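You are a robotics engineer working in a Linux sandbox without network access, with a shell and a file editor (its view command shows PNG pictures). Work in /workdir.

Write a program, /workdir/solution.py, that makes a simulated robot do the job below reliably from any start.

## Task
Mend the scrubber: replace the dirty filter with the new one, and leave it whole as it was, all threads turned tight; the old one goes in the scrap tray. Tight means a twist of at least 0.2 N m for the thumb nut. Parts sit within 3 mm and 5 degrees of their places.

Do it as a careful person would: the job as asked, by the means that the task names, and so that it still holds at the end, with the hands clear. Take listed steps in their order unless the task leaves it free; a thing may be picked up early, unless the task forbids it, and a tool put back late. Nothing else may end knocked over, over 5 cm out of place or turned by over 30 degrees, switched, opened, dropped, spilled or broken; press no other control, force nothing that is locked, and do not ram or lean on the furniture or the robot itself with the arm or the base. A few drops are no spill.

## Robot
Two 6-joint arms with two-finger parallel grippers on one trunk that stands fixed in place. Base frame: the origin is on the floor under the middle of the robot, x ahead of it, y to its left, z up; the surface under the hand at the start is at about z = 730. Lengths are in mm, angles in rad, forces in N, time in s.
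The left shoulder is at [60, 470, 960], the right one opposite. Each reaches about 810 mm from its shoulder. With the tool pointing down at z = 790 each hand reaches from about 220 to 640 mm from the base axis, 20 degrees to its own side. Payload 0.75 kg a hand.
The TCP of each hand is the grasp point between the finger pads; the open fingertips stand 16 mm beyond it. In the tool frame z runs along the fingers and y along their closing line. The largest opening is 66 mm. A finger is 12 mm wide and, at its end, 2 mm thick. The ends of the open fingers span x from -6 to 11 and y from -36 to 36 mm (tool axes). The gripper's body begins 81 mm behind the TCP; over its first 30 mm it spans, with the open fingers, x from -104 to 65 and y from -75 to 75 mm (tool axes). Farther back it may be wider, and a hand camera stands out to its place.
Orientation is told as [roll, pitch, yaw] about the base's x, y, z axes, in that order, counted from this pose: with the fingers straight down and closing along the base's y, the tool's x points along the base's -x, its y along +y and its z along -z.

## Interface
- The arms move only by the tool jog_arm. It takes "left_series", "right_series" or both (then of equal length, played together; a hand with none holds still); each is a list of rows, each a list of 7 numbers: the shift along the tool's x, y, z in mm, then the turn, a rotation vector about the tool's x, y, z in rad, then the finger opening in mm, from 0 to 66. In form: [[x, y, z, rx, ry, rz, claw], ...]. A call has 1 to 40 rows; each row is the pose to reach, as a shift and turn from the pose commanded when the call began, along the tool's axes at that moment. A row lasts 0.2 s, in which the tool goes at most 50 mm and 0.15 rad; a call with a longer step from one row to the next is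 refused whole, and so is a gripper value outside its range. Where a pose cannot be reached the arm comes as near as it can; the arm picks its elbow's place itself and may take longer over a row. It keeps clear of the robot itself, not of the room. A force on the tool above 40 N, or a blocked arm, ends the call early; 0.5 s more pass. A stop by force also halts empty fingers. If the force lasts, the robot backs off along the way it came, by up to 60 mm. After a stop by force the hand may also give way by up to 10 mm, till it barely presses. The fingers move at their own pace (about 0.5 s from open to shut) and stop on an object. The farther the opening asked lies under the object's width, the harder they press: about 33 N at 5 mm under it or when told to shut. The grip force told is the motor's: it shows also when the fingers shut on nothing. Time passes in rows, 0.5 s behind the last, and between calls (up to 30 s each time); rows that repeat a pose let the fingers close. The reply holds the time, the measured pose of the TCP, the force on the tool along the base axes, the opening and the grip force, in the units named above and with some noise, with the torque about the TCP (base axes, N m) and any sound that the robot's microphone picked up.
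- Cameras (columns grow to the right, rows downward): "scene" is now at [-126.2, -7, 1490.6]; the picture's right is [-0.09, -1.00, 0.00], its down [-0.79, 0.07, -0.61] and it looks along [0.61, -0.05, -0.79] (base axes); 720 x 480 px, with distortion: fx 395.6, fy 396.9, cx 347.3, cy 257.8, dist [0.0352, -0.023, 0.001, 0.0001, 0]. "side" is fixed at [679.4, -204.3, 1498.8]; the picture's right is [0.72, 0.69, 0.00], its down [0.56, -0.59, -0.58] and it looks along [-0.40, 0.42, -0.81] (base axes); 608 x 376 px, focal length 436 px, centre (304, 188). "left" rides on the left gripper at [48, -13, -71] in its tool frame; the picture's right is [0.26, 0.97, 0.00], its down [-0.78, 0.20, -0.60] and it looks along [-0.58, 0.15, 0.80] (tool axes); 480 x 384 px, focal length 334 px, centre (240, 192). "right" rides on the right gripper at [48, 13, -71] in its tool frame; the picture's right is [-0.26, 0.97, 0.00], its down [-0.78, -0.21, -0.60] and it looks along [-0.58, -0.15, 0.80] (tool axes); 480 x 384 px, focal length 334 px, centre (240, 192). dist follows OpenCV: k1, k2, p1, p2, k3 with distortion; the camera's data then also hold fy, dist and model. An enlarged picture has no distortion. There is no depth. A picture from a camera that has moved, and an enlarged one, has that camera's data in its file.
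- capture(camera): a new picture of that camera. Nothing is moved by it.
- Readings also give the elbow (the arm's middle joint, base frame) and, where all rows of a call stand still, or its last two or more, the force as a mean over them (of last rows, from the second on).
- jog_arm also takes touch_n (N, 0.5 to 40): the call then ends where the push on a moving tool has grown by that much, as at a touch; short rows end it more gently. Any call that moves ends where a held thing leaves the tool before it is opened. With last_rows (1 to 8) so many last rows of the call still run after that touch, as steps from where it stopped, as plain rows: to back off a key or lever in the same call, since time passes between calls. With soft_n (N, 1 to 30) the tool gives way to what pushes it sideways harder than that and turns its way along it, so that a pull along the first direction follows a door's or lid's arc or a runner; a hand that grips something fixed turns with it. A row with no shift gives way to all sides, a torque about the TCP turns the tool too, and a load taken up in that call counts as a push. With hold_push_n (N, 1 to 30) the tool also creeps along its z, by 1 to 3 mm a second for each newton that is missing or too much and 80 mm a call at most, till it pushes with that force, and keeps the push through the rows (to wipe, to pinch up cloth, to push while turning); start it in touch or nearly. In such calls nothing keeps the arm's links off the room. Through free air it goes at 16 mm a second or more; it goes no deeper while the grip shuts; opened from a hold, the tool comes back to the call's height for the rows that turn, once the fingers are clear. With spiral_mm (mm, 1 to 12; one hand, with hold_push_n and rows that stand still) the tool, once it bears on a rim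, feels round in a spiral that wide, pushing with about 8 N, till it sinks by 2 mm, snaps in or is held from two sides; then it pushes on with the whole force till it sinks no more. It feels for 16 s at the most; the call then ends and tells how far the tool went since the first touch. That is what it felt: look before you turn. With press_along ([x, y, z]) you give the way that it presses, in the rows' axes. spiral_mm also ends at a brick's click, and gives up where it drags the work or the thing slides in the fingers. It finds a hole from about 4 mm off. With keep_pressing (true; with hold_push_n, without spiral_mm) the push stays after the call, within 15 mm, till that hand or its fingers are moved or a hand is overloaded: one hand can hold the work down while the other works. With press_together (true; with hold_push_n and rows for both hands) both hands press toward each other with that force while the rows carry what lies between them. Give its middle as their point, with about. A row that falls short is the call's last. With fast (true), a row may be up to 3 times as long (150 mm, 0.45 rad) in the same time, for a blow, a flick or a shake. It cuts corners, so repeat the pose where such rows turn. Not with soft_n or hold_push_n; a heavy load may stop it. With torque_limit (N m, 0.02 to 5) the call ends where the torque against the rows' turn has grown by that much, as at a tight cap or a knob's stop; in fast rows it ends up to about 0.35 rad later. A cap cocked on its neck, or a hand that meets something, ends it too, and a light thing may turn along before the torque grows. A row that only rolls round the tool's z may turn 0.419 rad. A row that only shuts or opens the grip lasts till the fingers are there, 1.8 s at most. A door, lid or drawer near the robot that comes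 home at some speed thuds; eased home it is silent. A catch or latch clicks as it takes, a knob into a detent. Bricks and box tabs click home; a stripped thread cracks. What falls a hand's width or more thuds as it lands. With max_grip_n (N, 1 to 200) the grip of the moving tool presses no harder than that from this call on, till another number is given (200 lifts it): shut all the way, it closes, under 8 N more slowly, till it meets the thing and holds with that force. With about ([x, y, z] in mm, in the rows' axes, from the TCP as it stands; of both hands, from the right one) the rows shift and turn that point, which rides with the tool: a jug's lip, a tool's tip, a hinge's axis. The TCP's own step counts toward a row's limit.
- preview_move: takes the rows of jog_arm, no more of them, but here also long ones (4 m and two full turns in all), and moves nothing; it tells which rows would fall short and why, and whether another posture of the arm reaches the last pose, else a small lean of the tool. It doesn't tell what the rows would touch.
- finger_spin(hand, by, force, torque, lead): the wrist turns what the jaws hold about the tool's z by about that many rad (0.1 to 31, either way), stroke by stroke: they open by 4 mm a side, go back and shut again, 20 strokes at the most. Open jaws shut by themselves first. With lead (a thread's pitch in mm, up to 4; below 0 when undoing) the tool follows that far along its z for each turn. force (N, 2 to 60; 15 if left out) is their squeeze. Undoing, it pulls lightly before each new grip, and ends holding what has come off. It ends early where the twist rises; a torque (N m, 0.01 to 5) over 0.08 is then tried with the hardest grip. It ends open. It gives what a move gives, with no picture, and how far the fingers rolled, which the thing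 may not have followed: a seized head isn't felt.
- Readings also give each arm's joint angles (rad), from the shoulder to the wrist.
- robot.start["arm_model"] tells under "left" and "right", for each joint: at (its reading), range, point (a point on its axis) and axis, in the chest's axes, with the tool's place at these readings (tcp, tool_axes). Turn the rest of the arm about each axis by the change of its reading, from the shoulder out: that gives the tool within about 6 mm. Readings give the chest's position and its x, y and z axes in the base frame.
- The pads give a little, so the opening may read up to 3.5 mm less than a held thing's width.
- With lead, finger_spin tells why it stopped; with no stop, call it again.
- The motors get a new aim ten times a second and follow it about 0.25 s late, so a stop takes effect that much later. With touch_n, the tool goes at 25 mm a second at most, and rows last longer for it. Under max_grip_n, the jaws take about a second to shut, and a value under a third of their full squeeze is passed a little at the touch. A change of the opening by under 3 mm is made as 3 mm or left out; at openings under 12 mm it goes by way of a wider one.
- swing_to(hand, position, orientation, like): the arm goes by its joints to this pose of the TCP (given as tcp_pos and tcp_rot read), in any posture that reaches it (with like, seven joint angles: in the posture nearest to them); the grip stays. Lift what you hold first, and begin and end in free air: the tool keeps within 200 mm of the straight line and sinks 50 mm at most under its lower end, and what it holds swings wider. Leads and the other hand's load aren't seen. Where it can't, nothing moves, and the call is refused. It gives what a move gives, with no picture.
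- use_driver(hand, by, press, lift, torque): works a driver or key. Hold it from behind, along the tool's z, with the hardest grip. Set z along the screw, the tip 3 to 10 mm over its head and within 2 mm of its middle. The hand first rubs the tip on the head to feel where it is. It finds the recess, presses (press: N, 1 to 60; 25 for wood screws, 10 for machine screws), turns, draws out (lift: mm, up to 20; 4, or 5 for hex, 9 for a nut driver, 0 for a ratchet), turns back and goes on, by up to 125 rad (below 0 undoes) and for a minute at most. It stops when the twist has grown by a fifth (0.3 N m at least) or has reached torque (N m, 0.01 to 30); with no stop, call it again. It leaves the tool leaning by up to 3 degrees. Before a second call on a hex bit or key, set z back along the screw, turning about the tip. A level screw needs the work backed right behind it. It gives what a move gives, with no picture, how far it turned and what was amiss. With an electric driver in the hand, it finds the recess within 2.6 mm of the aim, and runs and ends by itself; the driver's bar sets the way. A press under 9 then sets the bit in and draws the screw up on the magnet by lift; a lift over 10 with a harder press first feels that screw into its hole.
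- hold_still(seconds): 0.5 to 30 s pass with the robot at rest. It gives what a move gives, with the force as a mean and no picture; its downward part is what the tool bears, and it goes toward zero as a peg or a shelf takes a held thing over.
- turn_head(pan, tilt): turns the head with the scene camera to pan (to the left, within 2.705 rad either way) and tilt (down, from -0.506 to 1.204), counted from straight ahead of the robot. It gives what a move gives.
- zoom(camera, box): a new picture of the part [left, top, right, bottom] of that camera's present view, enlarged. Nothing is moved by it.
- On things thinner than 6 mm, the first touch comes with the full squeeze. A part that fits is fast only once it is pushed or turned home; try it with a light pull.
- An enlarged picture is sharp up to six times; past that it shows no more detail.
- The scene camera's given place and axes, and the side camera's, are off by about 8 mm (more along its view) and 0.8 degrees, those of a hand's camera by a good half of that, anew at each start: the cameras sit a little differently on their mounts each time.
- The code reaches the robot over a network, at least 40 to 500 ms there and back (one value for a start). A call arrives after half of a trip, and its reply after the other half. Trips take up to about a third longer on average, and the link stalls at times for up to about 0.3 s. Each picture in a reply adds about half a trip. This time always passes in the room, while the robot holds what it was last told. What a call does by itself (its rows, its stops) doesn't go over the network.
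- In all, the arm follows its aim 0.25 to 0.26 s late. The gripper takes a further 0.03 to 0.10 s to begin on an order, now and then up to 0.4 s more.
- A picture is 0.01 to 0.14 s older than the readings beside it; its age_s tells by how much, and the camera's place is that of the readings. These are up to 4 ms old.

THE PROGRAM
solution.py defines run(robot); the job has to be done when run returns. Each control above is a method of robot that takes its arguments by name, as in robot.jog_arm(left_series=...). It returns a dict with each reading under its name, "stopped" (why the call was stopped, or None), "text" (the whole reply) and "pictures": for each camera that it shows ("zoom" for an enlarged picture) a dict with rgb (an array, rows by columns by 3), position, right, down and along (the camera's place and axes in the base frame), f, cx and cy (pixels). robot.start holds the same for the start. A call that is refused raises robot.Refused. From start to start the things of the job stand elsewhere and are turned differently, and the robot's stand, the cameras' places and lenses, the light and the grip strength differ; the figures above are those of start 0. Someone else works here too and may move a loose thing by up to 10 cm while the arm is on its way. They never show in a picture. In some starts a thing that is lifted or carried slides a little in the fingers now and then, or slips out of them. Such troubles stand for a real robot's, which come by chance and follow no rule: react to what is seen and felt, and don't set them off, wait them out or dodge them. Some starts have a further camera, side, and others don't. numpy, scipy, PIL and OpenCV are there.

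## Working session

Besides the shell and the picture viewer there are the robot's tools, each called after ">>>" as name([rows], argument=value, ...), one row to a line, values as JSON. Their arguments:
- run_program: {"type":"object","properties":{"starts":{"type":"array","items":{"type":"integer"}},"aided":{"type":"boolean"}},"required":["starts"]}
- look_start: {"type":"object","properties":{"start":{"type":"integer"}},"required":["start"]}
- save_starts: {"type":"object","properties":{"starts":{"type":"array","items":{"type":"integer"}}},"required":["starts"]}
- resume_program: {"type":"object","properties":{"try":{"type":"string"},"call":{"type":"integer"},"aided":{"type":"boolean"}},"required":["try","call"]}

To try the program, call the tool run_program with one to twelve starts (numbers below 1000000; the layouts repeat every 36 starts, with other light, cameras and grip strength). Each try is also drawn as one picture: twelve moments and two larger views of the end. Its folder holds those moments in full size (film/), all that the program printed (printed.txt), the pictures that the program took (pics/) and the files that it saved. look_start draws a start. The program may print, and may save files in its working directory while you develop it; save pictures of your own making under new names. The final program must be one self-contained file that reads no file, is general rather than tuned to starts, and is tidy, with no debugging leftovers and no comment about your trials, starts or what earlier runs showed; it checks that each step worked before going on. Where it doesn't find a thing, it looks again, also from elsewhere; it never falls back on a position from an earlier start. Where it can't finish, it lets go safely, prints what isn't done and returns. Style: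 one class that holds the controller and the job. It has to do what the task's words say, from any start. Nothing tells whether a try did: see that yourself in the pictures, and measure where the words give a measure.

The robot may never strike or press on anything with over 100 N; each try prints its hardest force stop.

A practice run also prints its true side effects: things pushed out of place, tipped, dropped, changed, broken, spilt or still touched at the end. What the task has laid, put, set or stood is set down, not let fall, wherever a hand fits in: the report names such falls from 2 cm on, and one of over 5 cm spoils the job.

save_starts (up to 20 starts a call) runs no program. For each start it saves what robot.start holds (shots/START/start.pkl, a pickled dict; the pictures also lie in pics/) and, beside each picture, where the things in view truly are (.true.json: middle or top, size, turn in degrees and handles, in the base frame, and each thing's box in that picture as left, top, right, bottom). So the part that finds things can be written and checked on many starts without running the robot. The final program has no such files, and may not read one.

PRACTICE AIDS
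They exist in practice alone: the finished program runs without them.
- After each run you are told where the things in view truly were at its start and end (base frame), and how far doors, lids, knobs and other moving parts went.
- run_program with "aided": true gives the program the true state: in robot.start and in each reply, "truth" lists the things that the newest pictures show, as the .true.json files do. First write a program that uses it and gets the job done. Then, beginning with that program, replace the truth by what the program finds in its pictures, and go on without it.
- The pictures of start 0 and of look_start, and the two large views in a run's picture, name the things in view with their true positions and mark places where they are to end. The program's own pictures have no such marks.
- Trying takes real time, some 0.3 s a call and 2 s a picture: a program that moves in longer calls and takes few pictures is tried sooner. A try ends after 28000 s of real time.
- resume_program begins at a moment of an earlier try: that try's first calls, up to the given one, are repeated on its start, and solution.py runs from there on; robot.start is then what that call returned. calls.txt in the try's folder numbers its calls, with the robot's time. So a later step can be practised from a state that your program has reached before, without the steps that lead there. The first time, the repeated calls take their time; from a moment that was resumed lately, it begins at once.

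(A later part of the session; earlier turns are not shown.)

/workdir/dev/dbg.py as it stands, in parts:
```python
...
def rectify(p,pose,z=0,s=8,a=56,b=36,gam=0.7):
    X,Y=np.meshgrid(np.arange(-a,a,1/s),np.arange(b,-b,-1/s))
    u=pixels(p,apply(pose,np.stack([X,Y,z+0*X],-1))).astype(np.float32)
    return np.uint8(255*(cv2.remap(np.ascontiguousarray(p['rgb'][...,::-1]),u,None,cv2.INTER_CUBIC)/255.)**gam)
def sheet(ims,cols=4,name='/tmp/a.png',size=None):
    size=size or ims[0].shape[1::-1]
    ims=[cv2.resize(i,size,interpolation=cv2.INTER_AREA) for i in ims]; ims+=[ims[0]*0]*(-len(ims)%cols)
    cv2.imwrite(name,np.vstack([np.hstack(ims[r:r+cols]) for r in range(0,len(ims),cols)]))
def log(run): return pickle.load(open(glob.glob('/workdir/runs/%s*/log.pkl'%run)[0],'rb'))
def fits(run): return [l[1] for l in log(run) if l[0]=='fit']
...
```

```bash
cd /workdir; cat runs/011_start0/printed.txt | cut -c1-170 | head -150
```

```text
===== 4 call 121
122 t297    TRUE dirty 381,84,776,-90,0; base 381,84,785,-90,0; tray 400,250,751,-90,0; fan 270,266,747,-1,0; cartridge 381,84,796,-90,0; filter 361,-36,748,-140,0; nut 2
123 t297 look scrubber True #0 0.75 [ 0.3  0.3 -0.  -0.4 -0.3 -0.1] s4 [382.1  90.1 740.3] -89.6 [ 12   3  -7 -63  20 -53]
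125 t302 settle 2 True [ 0.6  0.2  0.5 -0.1 -0.2  0.1]
126 t302 look scrubber True #1 0.69 [ 0.2  0.1 -0.3 -0.4 -0.2 -0. ] s3 [382.4  90.2 740.3] -89.6 [ 13   3  -7 -64  20 -52]
127 t304 settle 1 True [-0.   0.4 -1.8  0.  -0.  -0. ]
128 t306    TRUE dirty 380,83,776,-90,0
128 t306 roll J7 -0.642 gap 53.0 33.1 F [2.1, -3.4, 11.0] M [0.4, 0.4, -0.04] [382.2  87.1 812. ]
129 t306 in_hand cartridge #2 0.82 [ 0.6 -0.3 -1.   0.1  0.1  0.1] (array([ 2.5, -0. , 26.7]), array([ -0.2,  -0.1, -57.3]))
130 t309    TRUE dirty 380,84,776,-90,0; base 380,85,785,-90,0; cartridge 379,86,805,-90,0
130 t309 move  [380.8  89.  821.6] [ 1.7 -1.3  4.5 -0.5 -0.2 -0. ] [-0.8, 0.8, -3.2]
131 t311    TRUE dirty 380,85,776,-90,0; cartridge 381,85,819,-90,0
131 t311 move  [382.4  88.4 835.6] [ 0.1 -0.6 -0.   0.  -0.2 -0.1] [0.0, -0.4, -2.8]
132 t314    TRUE cartridge 381,85,833,-90,0
132 t314 move  [382.2  88.7 849.7] [ 0.4 -1.  -0.1 -0.2  0.1  0.4] [-0.7, 0.0, -4.6]
133 t316    TRUE dirty 381,84,776,-90,0; cartridge 381,83,848,-90,0
133 t316 move  [382.1  86.6 864.1] [ 0.4  1.1 -0.4  0.1 -0.1 -0. ] [-0.3, -0.6, -3.7]
134 t318    TRUE cartridge 383,85,864,-90,1
134 t318 move  [384.1  88.4 880.5] [-1.6 -0.6 -2.4  0.3  0.4 -0.2] [0.2, 0.6, -3.7]
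135 t318    TRUE cartridge 383,85,865,-90,1
135 t318 in_hand cartridge #3 0.90 [ 0.  -0.  -0.  -0.1  0.1  0. ] (array([ 2.5, -0. , 26.7]), array([ -0.3,  -0. , -57.3]))
136 t324    TRUE cartridge 272,182,777,-1,0
137 t326    TRUE cartridge 272,184,759,0,0
137 t326 settle 1 True [-0.4  0.6 -0.7  0.1  0.3 -0.3]
138 t329 STOP jog_arm stopped in row 9 (left hand): the force on the tool changed by as much as was asked; the c
138 t329    TRUE cartridge 272,186,750,0,0
138 t329 move press [274.7 191.1 766.2] [ 0.  -0.9 -5.2 -0.   0.1 -0.3] [-0.5, 0.7, 1.1]
139 t330    TRUE cartridge 271,186,750,0,0
141 t332 look cartridge True #4 0.97 [-0.1  0.5 -0.2  0.2  0.1 -0. ] s0 [272.4 191.4 740.2] 0.3 [ 13   3  -7 -64  19 -51]
===== 5 call 141
143 t339 look tray True #5 0.46 [17.2 15.9 -1.4  0.6 -0.2  0.1] s11 [415.6 233.1 740.2] -89.9 [ 12   3  -7 -63  19 -52]
145 t343 look scrubber True #6 0.77 [-0.4 -0.2  0.9  0.2 -0.3 -0.1] s3 [382.3  90.5 739.9] -89.7 [ 12   4  -7 -63  19 -52]
146 t346 settle 1 True [ 0.1  1.1 -1.6 -0.   0.1  0.1]
147 t346 look scrubber True #7 0.68 [ 0.1 -0.1 -0.1 -0.1 -0.2 -0.2] s1 [382.3  90.6 739.9] -89.8 [ 12   4  -7 -64  19 -52]
148 t349 settle 1 True [ 0.2 -0.2 -0.5  0.  -0.   0.1]
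149 t351 roll J7 -0.652 gap 52.7 33.2 F [0.3, -1.8, 8.0] M [0.39, -0.2, 0.01] [382.6  87.9 790.3]
150 t351 in_hand old #8 0.75 [ 0.6  0.2 -0.9 -0.1  0.1 -0.1] (array([ 2.2, -0.1, 23.3]), array([ -0.3,   0.1, -57.3]))
151 t354    TRUE dirty 380,86,785,-90,1
151 t354 move  [381.6  89.7 799.3] [ 0.7 -1.1  5.  -0.4 -0.5 -0.2] [2.3, -3.2, -3.7]
152 t356    TRUE dirty 381,85,801,-90,0; base 381,85,785,-90,0
152 t356 move  [382.6  88.3 815.8] [-0.3  0.2 -2.4  0.1  0.4 -0. ] [1.3, -2.2, -3.0]
153 t359    TRUE dirty 380,85,814,-90,0
153 t359 move  [381.6  88.8 828.5] [ 0.7 -0.2  1.3  0.  -0.3 -0.2] [0.1, 1.5, -4.5]
154 t361    TRUE dirty 381,85,828,-91,0
154 t361 move  [382.4  88.1 842.1] [-0.1  0.4  0.4 -0.1 -0.1  0.4] [-0.2, 0.8, -3.8]
155 t363    TRUE dirty 381,85,842,-90,0
155 t363 move  [382.1  88.3 856.7] [ 0.2  0.2 -0.6  0.1  0.2  0.1] [-0.3, -1.8, -3.4]
156 t365    TRUE dirty 381,85,855,-90,0
156 t365 move  [382.3  88.9 869.7] [-0.  -0.4  1.   0.1  0.1 -0.2] [-0.1, 0.2, -3.7]
157 t365 in_hand old #9 0.82 [-0.  -0.   0.  -0.1  0.   0. ] (array([ 2.2, -0.1, 23.3]), array([ -0.3,   0.2, -57.3]))
158 t370    TRUE dirty 416,225,781,-90,1
159 t372    TRUE dirty 416,225,768,-91,8
160 t373    TRUE dirty 417,226,764,-91,16; tray 400,249,751,-90,0; cartridge 272,186,750,0,0
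161 t375    TRUE dirty 417,227,764,-91,16
161 t375 settle 3 True [-1.5 -0.5 -2.3 -0.   0.3 -0.3]
162 t376 STOP jog_arm stopped in row 3 (left hand): the force on the tool changed by as much as was asked; the c
162 t376    TRUE tray 401,249,751,-90,0
162 t376 move press [417.2 231.7 777.6] [ -1.8  -0.6 -16.4  -0.1   0.1  -0.4] [-0.9, 0.4, 6.9]
163 t378    TRUE dirty 416,228,764,-90,16
164 t380    TRUE dirty 416,229,764,-90,16
165 t380 look old True #10 0.50 [-7.7  2.7 -1.9 -0.2  0.1 -0.5] s19 [419.2 239.6 743.6] -90.0 [ 18   4  -9 -63  19 -50]
===== 6 call 165
167 t384 look scrubber True #11 0.75 [-0.3  0.3  0.5  0.  -0.   0.3] s1 [380.5  88.8 739.6] -89.8 [ 18   4  -8 -63  18 -50]
169 t389 look new True #12 0.41 [26.5 -2.4  0.1  0.  -0.4  0.2] s11 [340.1 -50.6 739.6] -139.7 [ 16   4  -8 -63  19 -51]
171 t394 settle 2 True [-0.5 -1.6 -0.2 -0.4 -0.1 -0.3]
172 t394 look new True #13 0.39 [ 1.3 -0.1 -0.1  0.   0.1  0. ] s3 [339.5 -51.1 739.6] -139.7 [ 16   4  -8 -63  19 -50]
175 t399 settle 3 True [ 0.6 -0.1 -0.5 -0.1  0.1 -0.2]
176 t401    TRUE dirty 416,230,764,-90,15
176 t401 roll J7 -1.299 gap 53.0 33.0 F [2.9, -4.4, 6.4] M [0.29, 0.13, -0.03] [337.1 -53.6 761.9]
177 t403    TRUE dirty 416,231,764,-90,15; filter 361,-37,769,-140,0
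177 t403 move  [337.1 -54.6 782.7] [ 0.   1.  -0.7  0.3  0.2 -0. ] [6.0, -11.3, -2.4]
178 t403 in_hand new #14 0.38 [17.2 -0.1 -1.8 -1.   2.9 -0.2] (array([-13.8,  -0.6,  24.1]), array([ -2.7,   1.3, -57.2]))
179 t408    TRUE filter 380,133,864,-90,3
180 t408 in_hand new #15 0.39 [ 0.2  0.3 -0.3  0.7 -0.1  0.2] (array([-14. ,  -0.3,  24.4]), array([ -2.6,   0.6, -57.2]))
181 t411    TRUE filter 381,133,845,-90,3
181 t411 settle 1 True [-0.4 -0.2 -1.3  0.2  0.3 -0.3]
182 t413 STOP jog_arm stopped in row 7 (left hand): the force on the tool changed by as much as was asked; the c
182 t413    TRUE dirty 416,232,764,-90,15; filter 379,135,840,-90,2
182 t413 move press [379.6 107.  855.7] [ 1.5 -2.5 -8.4 -0.7 -0.4 -0.3] [-3.6, 2.9, -0.7]
184 t416    TRUE filter 380,135,841,-90,2
185 t417    TRUE filter 381,133,841,-90,3
186 t419    TRUE filter 381,133,843,-90,3
186 t419 settle 3 True [-0.   0.   1.2  0.1 -0.1  0.1]
187 t422 STOP jog_arm stopped in row 7 (left hand): the force on the tool changed by as much as was asked; the c
187 t422    TRUE filter 382,132,840,-90,3
187 t422 move press [381.8 103.8 856.1] [-0.7  0.6 -8.8  0.2 -0.1  0. ] [-3.0, 3.9, -1.0]
188 t422    TRUE dirty 416,233,763,-90,15
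189 t424    TRUE filter 379,134,842,-90,2
190 t426    TRUE filter 383,131,843,-90,3
191 t427    TRUE filter 380,134,843,-90,2
192 t429    TRUE filter 382,132,844,-90,3
193 t430    TRUE filter 380,134,844,-90,2
194 t432    TRUE filter 380,132,845,-90,2
195 t434    TRUE filter 382,131,845,-90,3
196 t435    TRUE filter 382,132,845,-90,3
197 t437    TRUE filter 379,134,846,-90,2
198 t438    TRUE filter 381,133,846,-90,2
198 t438 settle 10 False [-0.2 -0.6 -1.9 -0.2 -0.1 -0.2]
199 t442 STOP jog_arm stopped in row 8 (left hand): the force on the tool changed by as much as was asked; the c
199 t442    TRUE filter 384,131,840,-90,3
199 t442 move press [383.9 102.6 856.3] [-2.9  1.9 -9.   0.5  0.5 -0.3] [-2.0, 1.5, 4.0]
201 t444 STOP jog_arm stopped in row 4 (left hand): the force on the tool changed by as much as was asked; the c
201 t444    TRUE filter 382,132,840,-90,2
201 t444 move press [382.5 104.  855.8] [ -1.5   0.4 -19.4   0.1   0.2  -0.2] [-3.1, 4.3, -0.7]
202 t446 STOP jog_arm stopped in row 4 (left hand): the force on the tool changed by as much as was asked; the c
202 t446    TRUE filter 380,135,841,-90,1
202 t446 move press [380.6 106.1 855.7] [  0.4  -1.6 -19.9  -1.1  -1.   -0.2] [-4.1, 3.8, -0.7]
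203 t448 STOP jog_arm stopped in row 3 (left hand): the force on the tool changed by as much as was asked; the c
203 t448    TRUE filter 379,137,841,-90,1
203 t448 move press [380.  108.  854.7] [  1.   -3.6 -19.3  -1.9  -1.6  -0.3] [-3.1, 2.9, -1.9]
204 t450 STOP jog_arm stopped in row 3 (left hand): the force on the tool changed by as much as was asked; the c
204 t450    TRUE filter 380,137,840,-90,1
204 t450 move press [380.5 108.1 854.7] [  0.5  -3.7 -20.4  -1.9  -1.5  -0.4] [-1.4, 1.6, 2.8]
205 t452 STOP jog_arm stopped in row 2 (left hand): the force on the tool changed by as much as was asked; the c
205 t452    TRUE filter 381,136,840,-90,1
205 t452 move press [381.4 107.1 854.6] [ -0.4  -2.6 -20.4  -1.5  -1.2  -0.4] [1.0, -2.1, 4.9]
206 t454 STOP jog_arm stopped in row 2 (left hand): the force on the tool changed by as much as was asked; the c
206 t454 move press [381.5 107.1 854.6] [ -0.5  -2.6 -20.4  -1.5  -1.1  -0.4] [-1.7, 1.2, 3.9]
207 t456 STOP jog_arm stopped in row 3 (left hand): the force on the tool changed by as much as was asked; the c
207 t456    TRUE filter 382,134,840,-90,1; nut 243,121,745,155,0 295,120,745,165,0
207 t456 move press [383.1 105.4 854.9] [ -2.1  -0.9 -20.6  -1.   -0.7  -0.4] [1.2, -2.0, 5.4]
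208 t458 STOP jog_arm stopped in row 2 (left hand): the force on the tool changed by as much as was asked; the c
208 t458    TRUE filter 383,134,840,-90,1
208 t458 move press [383.1 105.4 854.9] [ -2.1  -1.  -20.3  -0.8  -0.6  -0.5] [-1.0, 1.1, 4.7]
209 t459    TRUE dirty 417,237,763,-90,14; filter 341,208,772,116,180
211 t461 look scrubber True #16 0.53 [0.  0.3 0.7 0.  0.  0.2] s1 [381.1  89.4 739.7] -89.7 [ 16   4  -7 -63  18 -50]
===== 7 call 211
213 t463 look scrubber True #17 0.55 [ 0.1 -0.1  0.4 -0.   0.1  0.1] s1 [381.   89.4 739.7] -89.6 [ 16   4  -7 -63  18 -50]
215 t469 look cartridge True #18 0.92 [ 0.2 -0.3 -0.1  0.   0.1  0. ] s0 [271.7 190.6 739.7] 0.2 [ 16   4  -7 -63  18 -50]
216 t472 settle 1 True [-0.9 -0.   0.9 -0.3  0.2  0. ]
217 t472 look cartridge True #19 0.88 [ 0.  -0.  -0.   0.   0.2  0. ] s0 [271.7 190.5 739.7] 0.2 [ 16   4  -6 -64  18 -50]
218 t474 settle 1 True [-0.2  0.5 -1.6  0.1  0.2  0.2]
219 t476    TRUE cartridge 271,186,750,0,0
219 t476 roll J7 0.967 gap 53.0 33.3 F [-0.4, 0.5, 8.6] M [-0.15, 0.06, 0.05] [274.9 190.2 765. ]
220 t478    TRUE cartridge 272,187,770,0,0; filter 349,216,772,108,180
220 t478 move  [274.8 191.5 784.9] [ 0.1 -1.3  0.1 -0.1 -0.   0.2] [-0.2, 0.7, -3.9]
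221 t478 in_hand cartridge #20 0.90 [-0.1 -0.4 -0.7  0.1  0.   0. ] (array([ 3.4,  0. , 26. ]), array([ -0.2,  -0.2, -57.3]))
222 t484    TRUE cartridge 380,88,863,-89,1
223 t484 in_hand cartridge #21 0.92 [-0.  -0.1 -0.1 -0.2 -0.  -0. ] (array([ 3.4, -0.1, 26.1]), array([ -0.1,   0. , -57.3]))
224 t487    TRUE cartridge 383,83,849,-90,1
225 t488    TRUE cartridge 381,85,848,-90,0
225 t488 settle 2 True [ 0.1  0.3  0.3 -0.2 -0.2  0.1]
226 t491    TRUE cartridge 382,86,835,-90,0
226 t491 move press [381.8  86.6 850.1] [-0.8 -0.5 -0.3 -0.  -0.2  0.1] [0.0, -1.0, 1.8]
228 t495    TRUE cartridge 381,86,815,-90,0
228 t495 move press [381.5  86.8 830.4] [-0.5 -0.7 -0.4 -0.1  0.   0.3] [0.8, -0.8, 1.3]
229 t498    TRUE cartridge 381,85,795,-90,0
229 t498 move press [380.7  86.5 810.4] [ 0.4 -0.4  0.1 -0.2  0.   0.4] [1.0, -0.8, 1.8]
230 t499    TRUE cartridge 380,84,778,-90,0
232 t501 look scrubber True #22 0.46 [ 0.4 -0.5 -2.7 -0.8 -0.1  0.1] s21 [381.4  89.  740.2] -89.5 [ 16   1  -7 -65  19 -49]
```

```bash
cd /workdir; cat runs/011_start0/printed.txt | cut -c1-170 | sed -n '151,330p' | grep -v 'TRUE \(dirty\|filter\|fan 381\|base\)' | head -120; cd dev; python dbg.py 011 5 12 13 15 3 4 9 16 17
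```

```text
===== 8 call 232
234 t504 look scrubber True #23 0.48 [-0.1  0.  -0.3 -0.5  1.5 -0.2] s22 [381.8  88.3 740.3] -89.6 [ 16   0  -6 -64  16 -50]
236 t510 look fan True #24 0.79 [ 0.7 -0.9  0.8 -0.1 -0.4 -0.1] s4 [269.7 270.6 740.6] -0.3 [ 16   0  -5 -64  17 -50]
237 t513 settle 1 True [ 0.6  0.6 -0.7 -0.3  0.1  0.2]
238 t513 look fan True #25 0.76 [ 0.5 -0.1  0.3 -0.1  0.1  0.1] s1 [270.  270.6 740.7] -0.3 [ 16   0  -5 -64  17 -50]
239 t516 settle 1 True [ 0.1 -0.9  0.5  0.1 -0.3 -0.1]
240 t518    TRUE fan 270,268,747,-1,0
240 t518 roll J7 0.784 gap 53.0 33.0 F [-1.5, 1.4, 7.1] M [-0.2, -0.01, 0.0] [272.9 271.7 761.7]
241 t520    TRUE fan 271,267,769,-1,0; filter 351,180,767,96,163
241 t520 move  [273.4 270.6 784. ] [-0.5  1.1 -2.3  0.3  0.2  0.5] [0.4, 0.3, -5.5]
242 t520    TRUE fan 271,266,769,-1,0; filter 353,178,767,94,164
242 t520 in_hand fan #26 0.70 [ 0.   1.  -0.2  0.3  0.1  0. ] (array([ 2.7, -0. , 21.2]), array([  0.2,  -0.4, -57.3]))
244 t525    TRUE fan 382,88,856,-90,1
244 t525 in_hand fan #27 0.74 [-0.1 -0.2  0.2  0.2  0.5  0.4] (array([ 2.8, -0.2, 21. ]), array([ -0.3,  -0.6, -57.3]))
245 t528    TRUE fan 383,82,844,-91,1
247 t531    TRUE fan 382,85,844,-90,1
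247 t531 settle 3 True [-0.1 -0.5 -0.8 -0.   0.  -0.2]
248 t534 STOP jog_arm stopped in row 8 (left hand): the force on the tool changed by as much as was asked; the c
248 t534    TRUE fan 382,87,840,-90,0
248 t534 move press [382.   88.2 855.1] [-0.  -2.2 -9.5 -0.4  0.1 -0.1] [-3.6, 5.0, -1.6]
251 t538    TRUE fan 382,85,842,-90,1
251 t538 settle 2 True [-0.2 -0.2  1.5  0.1  0.1 -0.1]
252 t541 STOP jog_arm stopped in row 5 (left hand): the force on the tool changed by as much as was asked; the c
252 t541 move press [381.2  86.5 855. ] [ 0.7 -0.5 -9.4 -0.3 -0.2 -0.2] [-3.7, 4.4, -1.7]
255 t545    TRUE fan 382,84,843,-90,1
256 t546    TRUE fan 382,84,844,-91,1
258 t550 settle 5 True [ 0.2  0.4 -0.4 -0.2 -0.1  0.1]
259 t553 move press [381.4  85.9 844.2] [ 0.5  0.1  1.5 -0.3 -0.5  0.1] [0.4, -1.6, 1.6]
261 t557 move press [381.7  86.5 823.2] [ 0.3 -0.5  1.5 -0.3 -0.3  0. ] [0.1, -0.7, 1.0]
264 t560 look scrubber True #28 0.37 [ 0.1 -0.7 -2.9 -1.4 -0.2 -0.1] s41 [382.2  88.6 741.4] -89.8 [ 17  -4  -6 -66  18 -48]
===== 9 call 264
266 t566 look near nut True #29 0.55 [ 0.9 -1.  -0.2  0.1  0.1 -0. ] s0 [244.8 125.  741.4] 0.0 [ 17  -5  -5 -66  17 -48]
267 t569 settle 1 True [-0.9 -1.2  0.8 -0.1  0.2 -0.2]
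268 t569 look near nut True #30 0.42 [ 0.6 -0.  -0.4 -0.1 -0.   0. ] s0 [245.1 125.  741.3] -0.0 [ 17  -5  -5 -66  17 -48]
275 t582 settle 7 True [-0.3  0.7 -1.1  0.3  0.4 -0. ]
276 t583    TRUE nut 243,121,746,155,0 295,120,745,165,0
276 t583 roll J7 1.132 gap 24.5 33.0 F [1.2, -3.8, -0.1] M [0.08, 0.08, 0.0] [245.9 124.3 764.6]
277 t585    TRUE nut 244,120,766,155,1 295,120,745,165,0
277 t585 move  [246.4 123.5 784.7] [-0.5  0.8 -0.1  0.4  0.3 -0.1] [0.5, 0.0, -4.0]
278 t585 in_hand near nut #31 0.37 [-0.  -0.5 -0.1  0.3  0.1 -0. ] (array([ 1. ,  0.3, 23.4]), array([ -0.6,  -0.6, -57.3]))
279 t591    TRUE nut 380,120,860,-98,1 295,120,745,165,0
280 t593    TRUE nut 383,119,844,-97,0 295,120,745,165,0
281 t595    TRUE nut 382,120,843,-97,0 295,120,745,165,0
281 t595 settle 2 True [ 0.1  0.7  0.  -0.1  0.1 -0.2]
282 t595 in_hand near nut #32 0.53 [ 0.3 -0.1 -0.2  0.1 -0.1  0. ] (array([ 0.8,  0.2, 23.6]), array([ -0.5,  -0.7, -57.3]))
282 t595 look scrubber False #33 0.53 [ 3.3 -1.3 -4.6 -2.   0.4  0.6] s107 [382.1  88.6 741.3] -89.8 [ 17  -5  -5 -66  17 -48]
283 t598 STOP jog_arm stopped in row 9 (left hand): the force on the tool changed by as much as was asked; the c
283 t598    TRUE cartridge 381,85,778,-90,0; nut 381,121,836,-97,0 295,120,745,165,0
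283 t598 move press [381.1 126.5 855.1] [ 0.8 -1.1 -4.2 -0.1 -0.3 -0.1] [-2.6, 1.9, 4.7]
285 t603 roll J7 -2.745 gap 25.2 14.9 F [-1.4, 1.8, -3.0] M [-0.08, -0.12, 0.05] [380.6 126.3 855. ]
288 t608 rise 7.62 #34 0.54 [-0.5 -0.8  2.5  0.1 -0.1 -0. ]
289 t610 settle 1 True [ 0.9 -1.  -0.3 -0.   0.  -0.5]
290 t615 roll J7 -2.731 gap 25.2 9.9 F [1.1, -0.5, 0.6] M [0.12, -0.03, -0.02] [381.  124.4 854.9]
293 t620 rise 6.57 #35 0.63 [-0.3 -0.5 -0.2  0.  -0.  -0. ]
294 t627 roll J7 -2.727 gap 25.2 9.6 F [0.6, -1.0, 0.4] M [0.1, 0.05, -0.02] [381.6 124.  854.6]
297 t632 rise 5.66 #36 0.56 [-0.4 -0.5 -0.   0.1 -0.  -0. ]
298 t638 roll J7 -2.728 gap 25.2 10.2 F [-0.2, 0.8, 0.2] M [0.06, 0.09, 0.03] [381.8 123.7 855. ]
301 t643 rise 4.72 #37 0.56 [-0.2 -0.4 -0.1  0.2 -0.   0. ]
302 t645 settle 1 True [ 0.3  0.6  1.3  0.1  0.1 -0.3]
303 t650 roll J7 -2.735 gap 25.2 9.7 F [-2.8, 3.0, 0.7] M [-0.01, -0.14, 0.01] [381.9 125.3 849.1]
306 t655 rise 3.82 #38 0.49 [-0.4 -0.1 -0.   0.1 -0.  -0. ]
308 t659 settle 2 True [ 0.   0.3  0.2  0.2 -0.  -0.7]
309 t664 roll J7 -2.733 gap 25.2 10.1 F [4.1, -4.3, 0.1] M [0.12, 0.13, 0.01] [381.8 123.3 853.6]
312 t669 rise 2.24 #39 0.56 [-0.7 -0.7 -0.7  0.2 -0.2  0. ]
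313 t672 settle 1 True [ 0.1  0.7 -2.4  0.4  0.1 -0.6]
314 t676 roll J7 -2.733 gap 25.5 10.6 F [-1.9, 1.1, 1.4] M [0.01, 0.12, 0.1] [381.7 124.8 850.2]
317 t681 rise 2.16 #40 0.54 [-0.4 -0.1  0.8  0.  -0.  -0. ]
318 t688 STOP jog_arm stopped in row 13 (left hand): the torque grew by the amount asked; the commanded pose is 
318 t688 roll J7 -1.092 gap 25.2 9.4 F [0.5, 0.3, 1.1] M [0.06, 0.04, -0.08] [381.7 125.8 847.9]
321 t694 settle 1 True [-0.   0.7 -1.1  0.3  0.2 -0.4]
322 t695 roll J7 1.004 gap 24.8 33.3 F [1.4, 0.4, 0.1] M [0.08, -0.01, 0.02] [382.  124.  848.2]
323 t697    TRUE nut 381,120,830,-85,0 295,120,745,165,0
323 t697 roll J7 0.991 gap 24.8 32.9 F [0.6, 1.2, 0.2] M [-0.04, -0.06, 0.24] [382.  124.  848.2]
324 t699 roll J7 0.958 gap 24.8 32.8 F [-0.6, 1.2, -0.2] M [-0.05, -0.08, 0.22] [381.7 124.2 848.1]
325 t701    TRUE cartridge 381,84,778,-90,0; nut 381,120,830,-88,0 295,120,745,165,0
325 t701 roll J7 0.935 gap 24.8 32.7 F [0.7, 0.0, 0.1] M [-0.02, 0.01, 0.26] [381.8 124.2 847.9]
326 t703 roll J7 0.902 gap 24.8 32.9 F [-0.9, 1.8, -0.1] M [-0.02, -0.06, 0.27] [381.8 124.2 847.9]
327 t705 roll J7 0.875 gap 24.8 33.2 F [-1.6, 4.3, -0.8] M [0.02, -0.08, 0.29] [381.8 124.2 848. ]
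328 t707 roll J7 0.849 gap 24.8 33.3 F [1.0, 0.3, -0.6] M [0.01, -0.02, 0.27] [381.8 124.3 847.9]
329 t709    TRUE nut 381,120,830,-94,0 295,120,745,165,0
329 t709 roll J7 0.819 gap 24.8 33.2 F [-1.8, 1.8, -0.1] M [-0.03, -0.1, 0.28] [381.5 124.3 847.8]
330 t711 roll J7 0.788 gap 24.8 32.9 F [-2.3, 2.7, -0.4] M [-0.01, -0.06, 0.23] [381.5 124.2 847.9]
331 t713 roll J7 0.754 gap 24.8 33.1 F [-1.0, 1.9, 0.2] M [-0.07, -0.06, 0.23] [381.9 124.  847.9]
332 t715 roll J7 0.723 gap 24.8 32.7 F [-1.0, 1.6, -0.6] M [-0.01, -0.07, 0.27] [381.8 124.1 847.9]
333 t717 roll J7 0.696 gap 24.8 33.0 F [-1.3, 2.3, -0.8] M [-0.07, -0.1, 0.27] [381.6 124.2 847.9]
334 t719    TRUE nut 381,120,829,-94,0 295,120,745,165,0
334 t719 roll J7 0.669 gap 24.8 33.0 F [1.5, -0.3, 3.4] M [0.01, 0.15, 0.24] [381.8 124.1 847.8]
335 t721 roll J7 0.641 gap 24.8 32.8 F [-2.2, 2.3, 0.0] M [-0.03, -0.13, 0.29] [381.3 124.2 847.8]
336 t723 roll J7 0.616 gap 24.8 32.9 F [1.6, -0.6, 1.0] M [-0.02, 0.15, 0.32] [381.5 124.3 847.8]
337 t725 roll J7 0.588 gap 24.8 33.3 F [0.2, 2.4, -0.3] M [0.0, 0.1, 0.35] [381.4 124.2 847.9]
338 t727 roll J7 0.539 gap 24.5 33.1 F [-1.4, 2.3, 0.5] M [-0.01, -0.12, 0.19] [381.6 124.2 847.7]
339 t729 roll J7 0.517 gap 24.5 33.1 F [-1.9, 3.5, -0.2] M [0.07, -0.12, 0.21] [381.5 124.1 847.5]
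340 t731 roll J7 0.482 gap 24.5 32.8 F [0.0, 1.4, 1.0] M [0.07, -0.07, 0.24] [381.5 124.1 847.6]
341 t733 roll J7 0.452 gap 24.5 32.7 F [-1.8, 1.8, 0.1] M [-0.01, -0.06, 0.17] [381.6 124.  847.7]
342 t735    TRUE nut 381,120,829,-96,0 295,120,745,165,0
342 t735 roll J7 0.424 gap 24.5 33.3 F [-0.6, 1.8, 0.6] M [-0.02, -0.11, 0.27] [381.4 124.2 847.6]
343 t737 roll J7 0.403 gap 24.5 32.9 F [-1.0, 2.1, 0.0] M [0.03, 0.16, 0.3] [381.3 124.3 847.6]
344 t739 roll J7 0.377 gap 24.5 33.4 F [-1.7, 1.1, 0.5] M [0.03, 0.15, 0.36] [381.3 124.2 847.6]
347 t742 look scrubber True #41 0.54 [ 1.   0.1 -0.1  0.  -0.2 -0.2] s2 [382.1  88.3 741.4] -89.9 [ 17  -5  -5 -67  19 -48]
===== 10 call 347
```

View /tmp/a.png

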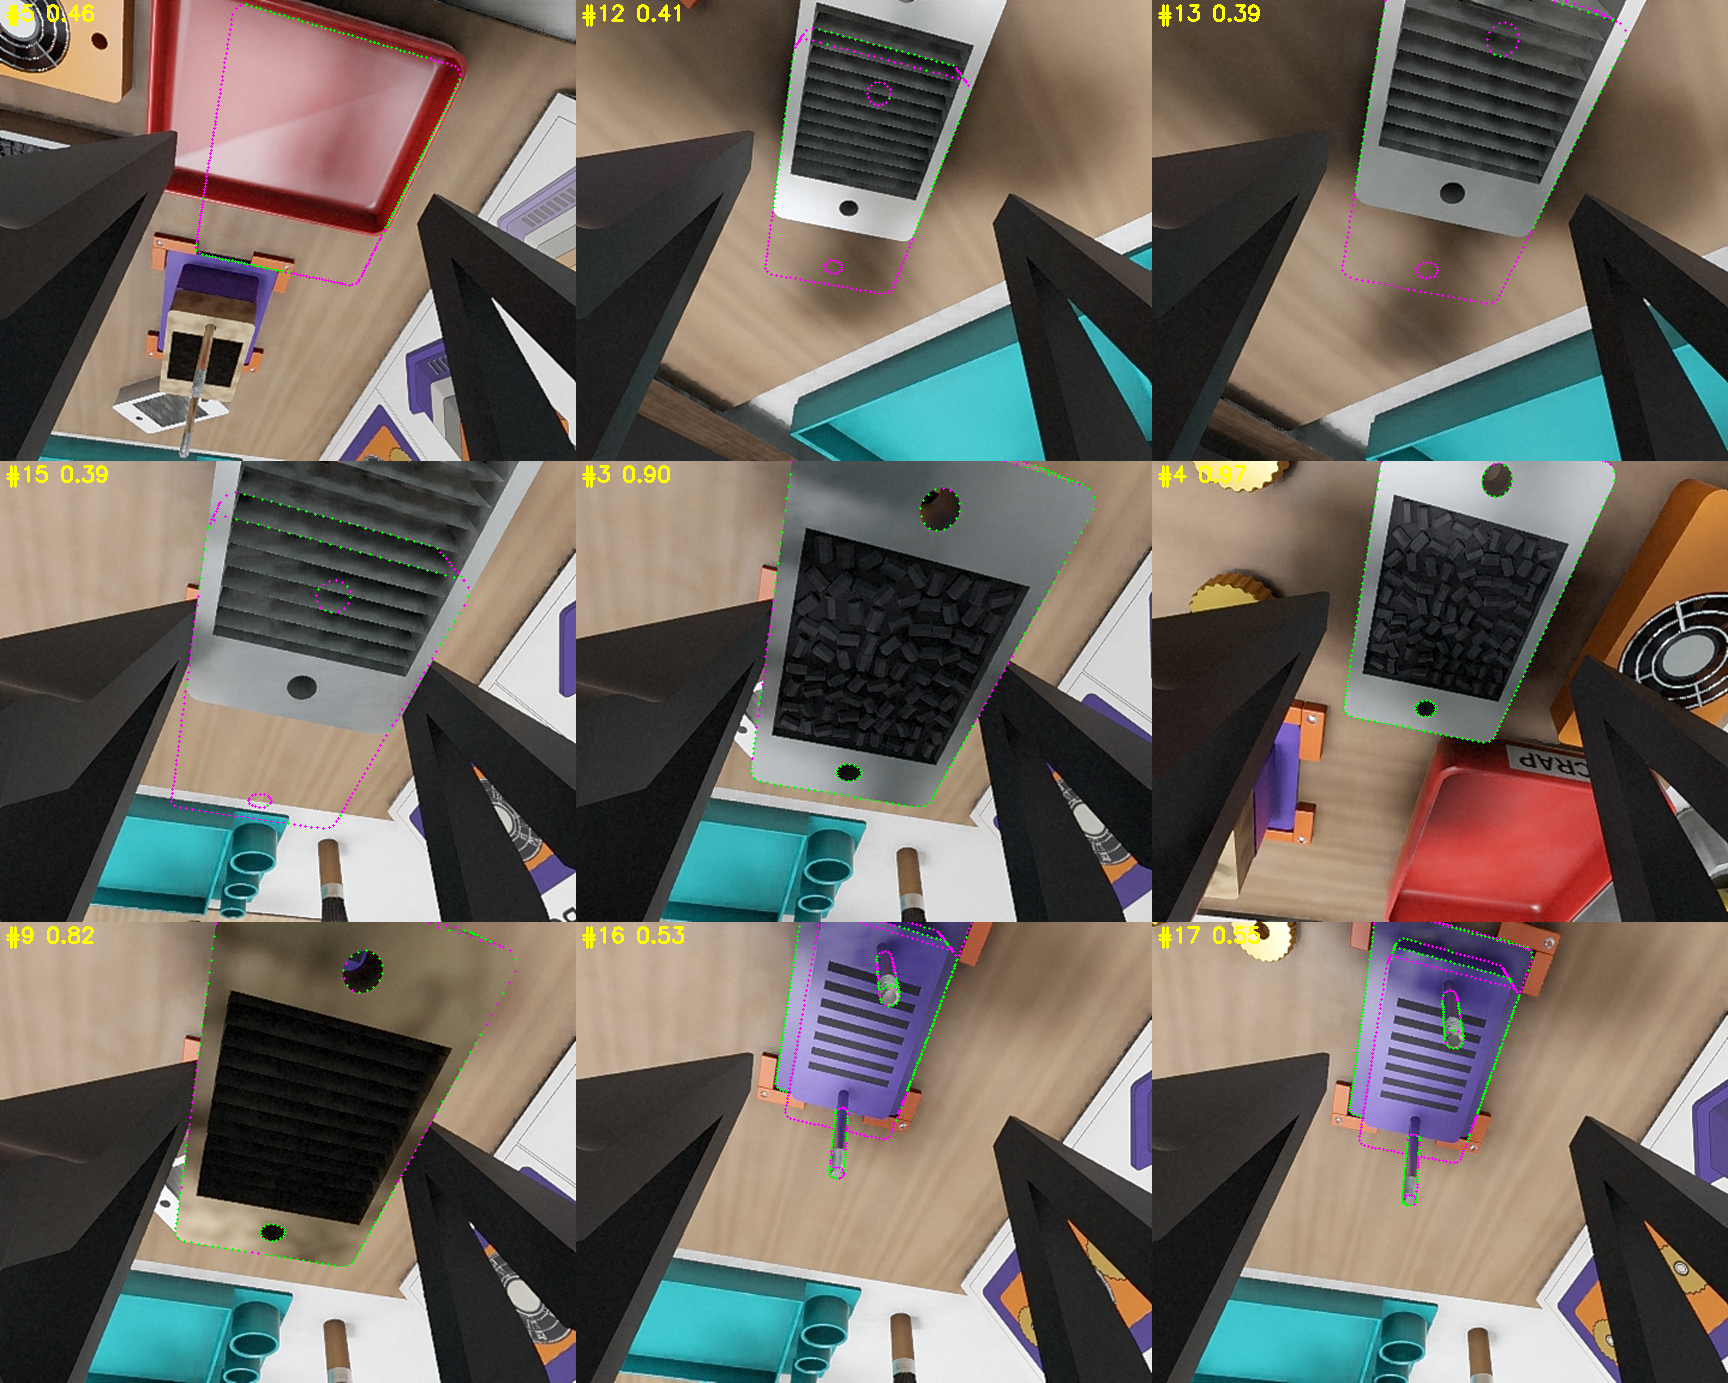

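```bash
cd /workdir/dev; python - <<'EOF'
from dbg import *
L=[l for l in log('011') if l[0]!='fit']
for n,(name,a,r) in enumerate(L,122):
    if n>=283 and name=='jog_arm':
        t=[(x['centre'][2],x['yaw']) for x in r.get('truth',[]) if x['name']=='thumb nut' and x['centre'][0]>350]
        b=[(x['yaw']) for x in r.get('truth',[]) if x['name']=='air scrubber base']
        print(n,len(a['left_series']),t,b,'J7 %.1f'%np.degrees(r['left_joint angles'][6]),r['left_moment'][2],r['left_finger_gap'],r['left_grasp_force'])
print(L[318-122][2]['text'])
print([x for x in L[-1][2]['truth'] if x['name'] in('scrap tray','scrap','thumb nut','air scrubber base')])
F=fits('011')
ims=[rectify(F[3]['pic'],F[3]['fit']['pose'],22),rectify(F[9]['pic'],F[9]['fit']['pose'],18,gam=.4),rectify(F[12]['pic'],F[12]['guess'],18),rectify(F[11]['pic'],F[11]['fit']['pose'],28),rectify(F[17]['pic'],F[17]['fit']['pose'],28),rectify(F[25]['pic'],F[25]['fit']['pose'],16)]
for im in ims:
    for x in range(-50,51,10): cv2.line(im,((x+56)*8,0),((x+56)*8,575),(0,255,255) if x else (0,0,255),1)
    for y in range(-30,31,10): cv2.line(im,(0,(y+36)*8),(895,(y+36)*8),(0,255,255) if y else (0,0,255),1)
sheet(ims,2)
EOF
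```

```text
283 9 [(836.0, -97.0)] [-90.0] J7 157.4 -0.01 24.5 33.0
285 14 [(835.0, -51.0)] [-90.0] J7 -157.3 0.05 25.2 14.9
287 15 [(834.0, -51.0)] [-90.0] J7 156.6 -0.01 40.1 0.1
289 3 [(834.0, -51.0)] [-90.0] J7 158.0 -0.01 40.1 0.1
290 15 [(834.0, -5.0)] [-91.0] J7 -156.5 -0.02 25.2 9.9
292 15 [(834.0, -5.0)] [-90.0] J7 156.3 -0.02 40.1 0.0
294 15 [(833.0, 43.0)] [-91.0] J7 -156.2 -0.02 25.2 9.6
296 15 [(833.0, 42.0)] [-90.0] J7 155.8 0.01 40.1 0.1
298 15 [(833.0, 90.0)] [-91.0] J7 -156.3 0.03 25.2 10.2
300 15 [(832.0, 90.0)] [-91.0] J7 156.4 0.03 40.1 0.0
302 3 [(832.0, 90.0)] [-91.0] J7 157.8 0.01 40.1 0.0
303 15 [(831.0, 135.0)] [-90.0] J7 -156.7 0.01 25.2 9.7
305 15 [(831.0, 135.0)] [-90.0] J7 156.1 -0.02 40.1 0.1
307 3 [(831.0, 135.0)] [-90.0] J7 157.6 0.02 40.1 0.2
308 3 [(831.0, 135.0)] [-90.0] J7 158.1 0.01 40.1 0.0
309 15 [(832.0, -180.0)] [-91.0] J7 -156.6 0.01 25.2 10.1
311 15 [(830.0, -180.0)] [-90.0] J7 155.9 0.04 40.1 0.0
313 3 [(830.0, -180.0)] [-90.0] J7 158.0 -0.01 40.1 0.0
314 15 [(829.0, -83.0)] [-91.0] J7 -156.6 0.1 25.5 10.6
316 15 [(829.0, -83.0)] [-91.0] J7 155.5 -0.04 40.1 0.0
318 15 [(830.0, -84.0)] [-90.0] J7 -62.6 -0.08 25.2 9.4
320 7 [(829.0, -84.0)] [-90.0] J7 57.8 0.0 40.1 0.1
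321 3 [(829.0, -84.0)] [-90.0] J7 57.7 -0.01 40.1 0.0
322 1 [(830.0, -84.0)] [-90.0] J7 57.5 0.02 24.8 33.3
323 5 [(830.0, -85.0)] [-90.0] J7 56.8 0.24 24.8 32.9
324 5 [(830.0, -87.0)] [-90.0] J7 54.9 0.22 24.8 32.8
325 5 [(830.0, -88.0)] [-90.0] J7 53.6 0.26 24.8 32.7
326 5 [(830.0, -90.0)] [-90.0] J7 51.7 0.27 24.8 32.9
327 5 [(830.0, -92.0)] [-91.0] J7 50.1 0.29 24.8 33.2
328 5 [(830.0, -93.0)] [-91.0] J7 48.6 0.27 24.8 33.3
329 5 [(830.0, -94.0)] [-91.0] J7 46.9 0.28 24.8 33.2
330 5 [(830.0, -94.0)] [-91.0] J7 45.1 0.23 24.8 32.9
331 5 [(830.0, -94.0)] [-91.0] J7 43.2 0.23 24.8 33.1
332 5 [(830.0, -94.0)] [-91.0] J7 41.4 0.27 24.8 32.7
333 5 [(830.0, -94.0)] [-91.0] J7 39.9 0.27 24.8 33.0
334 5 [(829.0, -94.0)] [-91.0] J7 38.3 0.24 24.8 33.0
335 5 [(829.0, -94.0)] [-91.0] J7 36.7 0.29 24.8 32.8
336 5 [(829.0, -94.0)] [-91.0] J7 35.3 0.32 24.8 32.9
337 5 [(829.0, -95.0)] [-91.0] J7 33.7 0.35 24.8 33.3
338 5 [(829.0, -96.0)] [-91.0] J7 30.9 0.19 24.5 33.1
339 5 [(829.0, -96.0)] [-91.0] J7 29.6 0.21 24.5 33.1
340 5 [(829.0, -96.0)] [-91.0] J7 27.6 0.24 24.5 32.8
341 5 [(829.0, -96.0)] [-91.0] J7 25.9 0.17 24.5 32.7
342 5 [(829.0, -96.0)] [-91.0] J7 24.3 0.27 24.5 33.3
343 5 [(829.0, -96.0)] [-91.0] J7 23.1 0.3 24.5 32.9
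344 5 [(829.0, -96.0)] [-91.0] J7 21.6 0.36 24.5 33.4
345 1 [(829.0, -95.0)] [-91.0] J7 19.9 -0.03 38.8 0.0
346 5 [(829.0, -95.0)] [-91.0] J7 19.8 -0.02 38.8 0.1
time: 688.4
left_tcp_pos: [380.0, 122.1, 844.7]
left_tcp_rot: [-0.026, -0.056, -1.859]
left_wrist_force: [0.5, 0.3, 1.1]
left_moment: [0.06, 0.04, -0.08]
left_finger_gap: 25.2
left_grasp_force: 9.4
left_joint angles: [0.801, 0.546, 0.0, 1.513, 0.068, 1.077, -1.093]
left_elbow: [204.1, 321.1, 1185.0]
right_tcp_pos: [329.3, -303.5, 1005.8]
right_tcp_rot: [0.021, -0.009, -0.002]
right_wrist_force: [-0.1, -0.6, -0.2]
right_moment: [0.0, 0.03, 0.0]
right_finger_gap: 66.0
right_grasp_force: 0.1
right_joint angles: [0.545, -0.133, 0.0, 1.904, 0.014, 1.353, 0.543]
right_elbow: [76.1, -460.0, 1265.1]
left joints allow a turn about the tool's z of: [1.92, -4.014]
chest position: [0.0, 0.0, 960.0]
chest axes: [[1.0, 0.0, 0.0], [0.0, 1.0, 0.0], [0.0, 0.0, 1.0]]
head pan, tilt: [-0.086, 0.915]
stopped in row 13 (left hand): the torque grew by the amount asked; the commanded pose is now the measured one
[{'name': 'thumb nut', 'centre': [381.0, 121.0, 829.0], 'size': [26.0, 26.0, 13.0], 'yaw': -95.0, 'tilt': 0, 'foot_top_z': [823.0, 836.0]}, {'name': 'thumb nut', 'centre': [295.0, 120.0, 745.0], 'size': [26.0, 26.0, 13.0], 'yaw': 165.0, 'tilt': 0, 'foot_top_z': [739.0, 752.0]}, {'name': 'scrap', 'top': [401.0, 249.0, 743.0], 'size': [99.0, 134.0], 'yaw': -90.0}, {'name': 'air scrubber base', 'centre': [380.0, 85.0, 785.0], 'size': [112.0, 76.0, 92.0], 'yaw': -91.0, 'tilt': 0, 'foot_top_z': [739.0, 831.0]}, {'name': 'scrap tray', 'centre': [401.0, 249.0, 751.0], 'size': [105.0, 140.0, 24.0], 'yaw': -90.0, 'tilt': 0, 'foot_top_z': [739.0, 763.0]}]
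```

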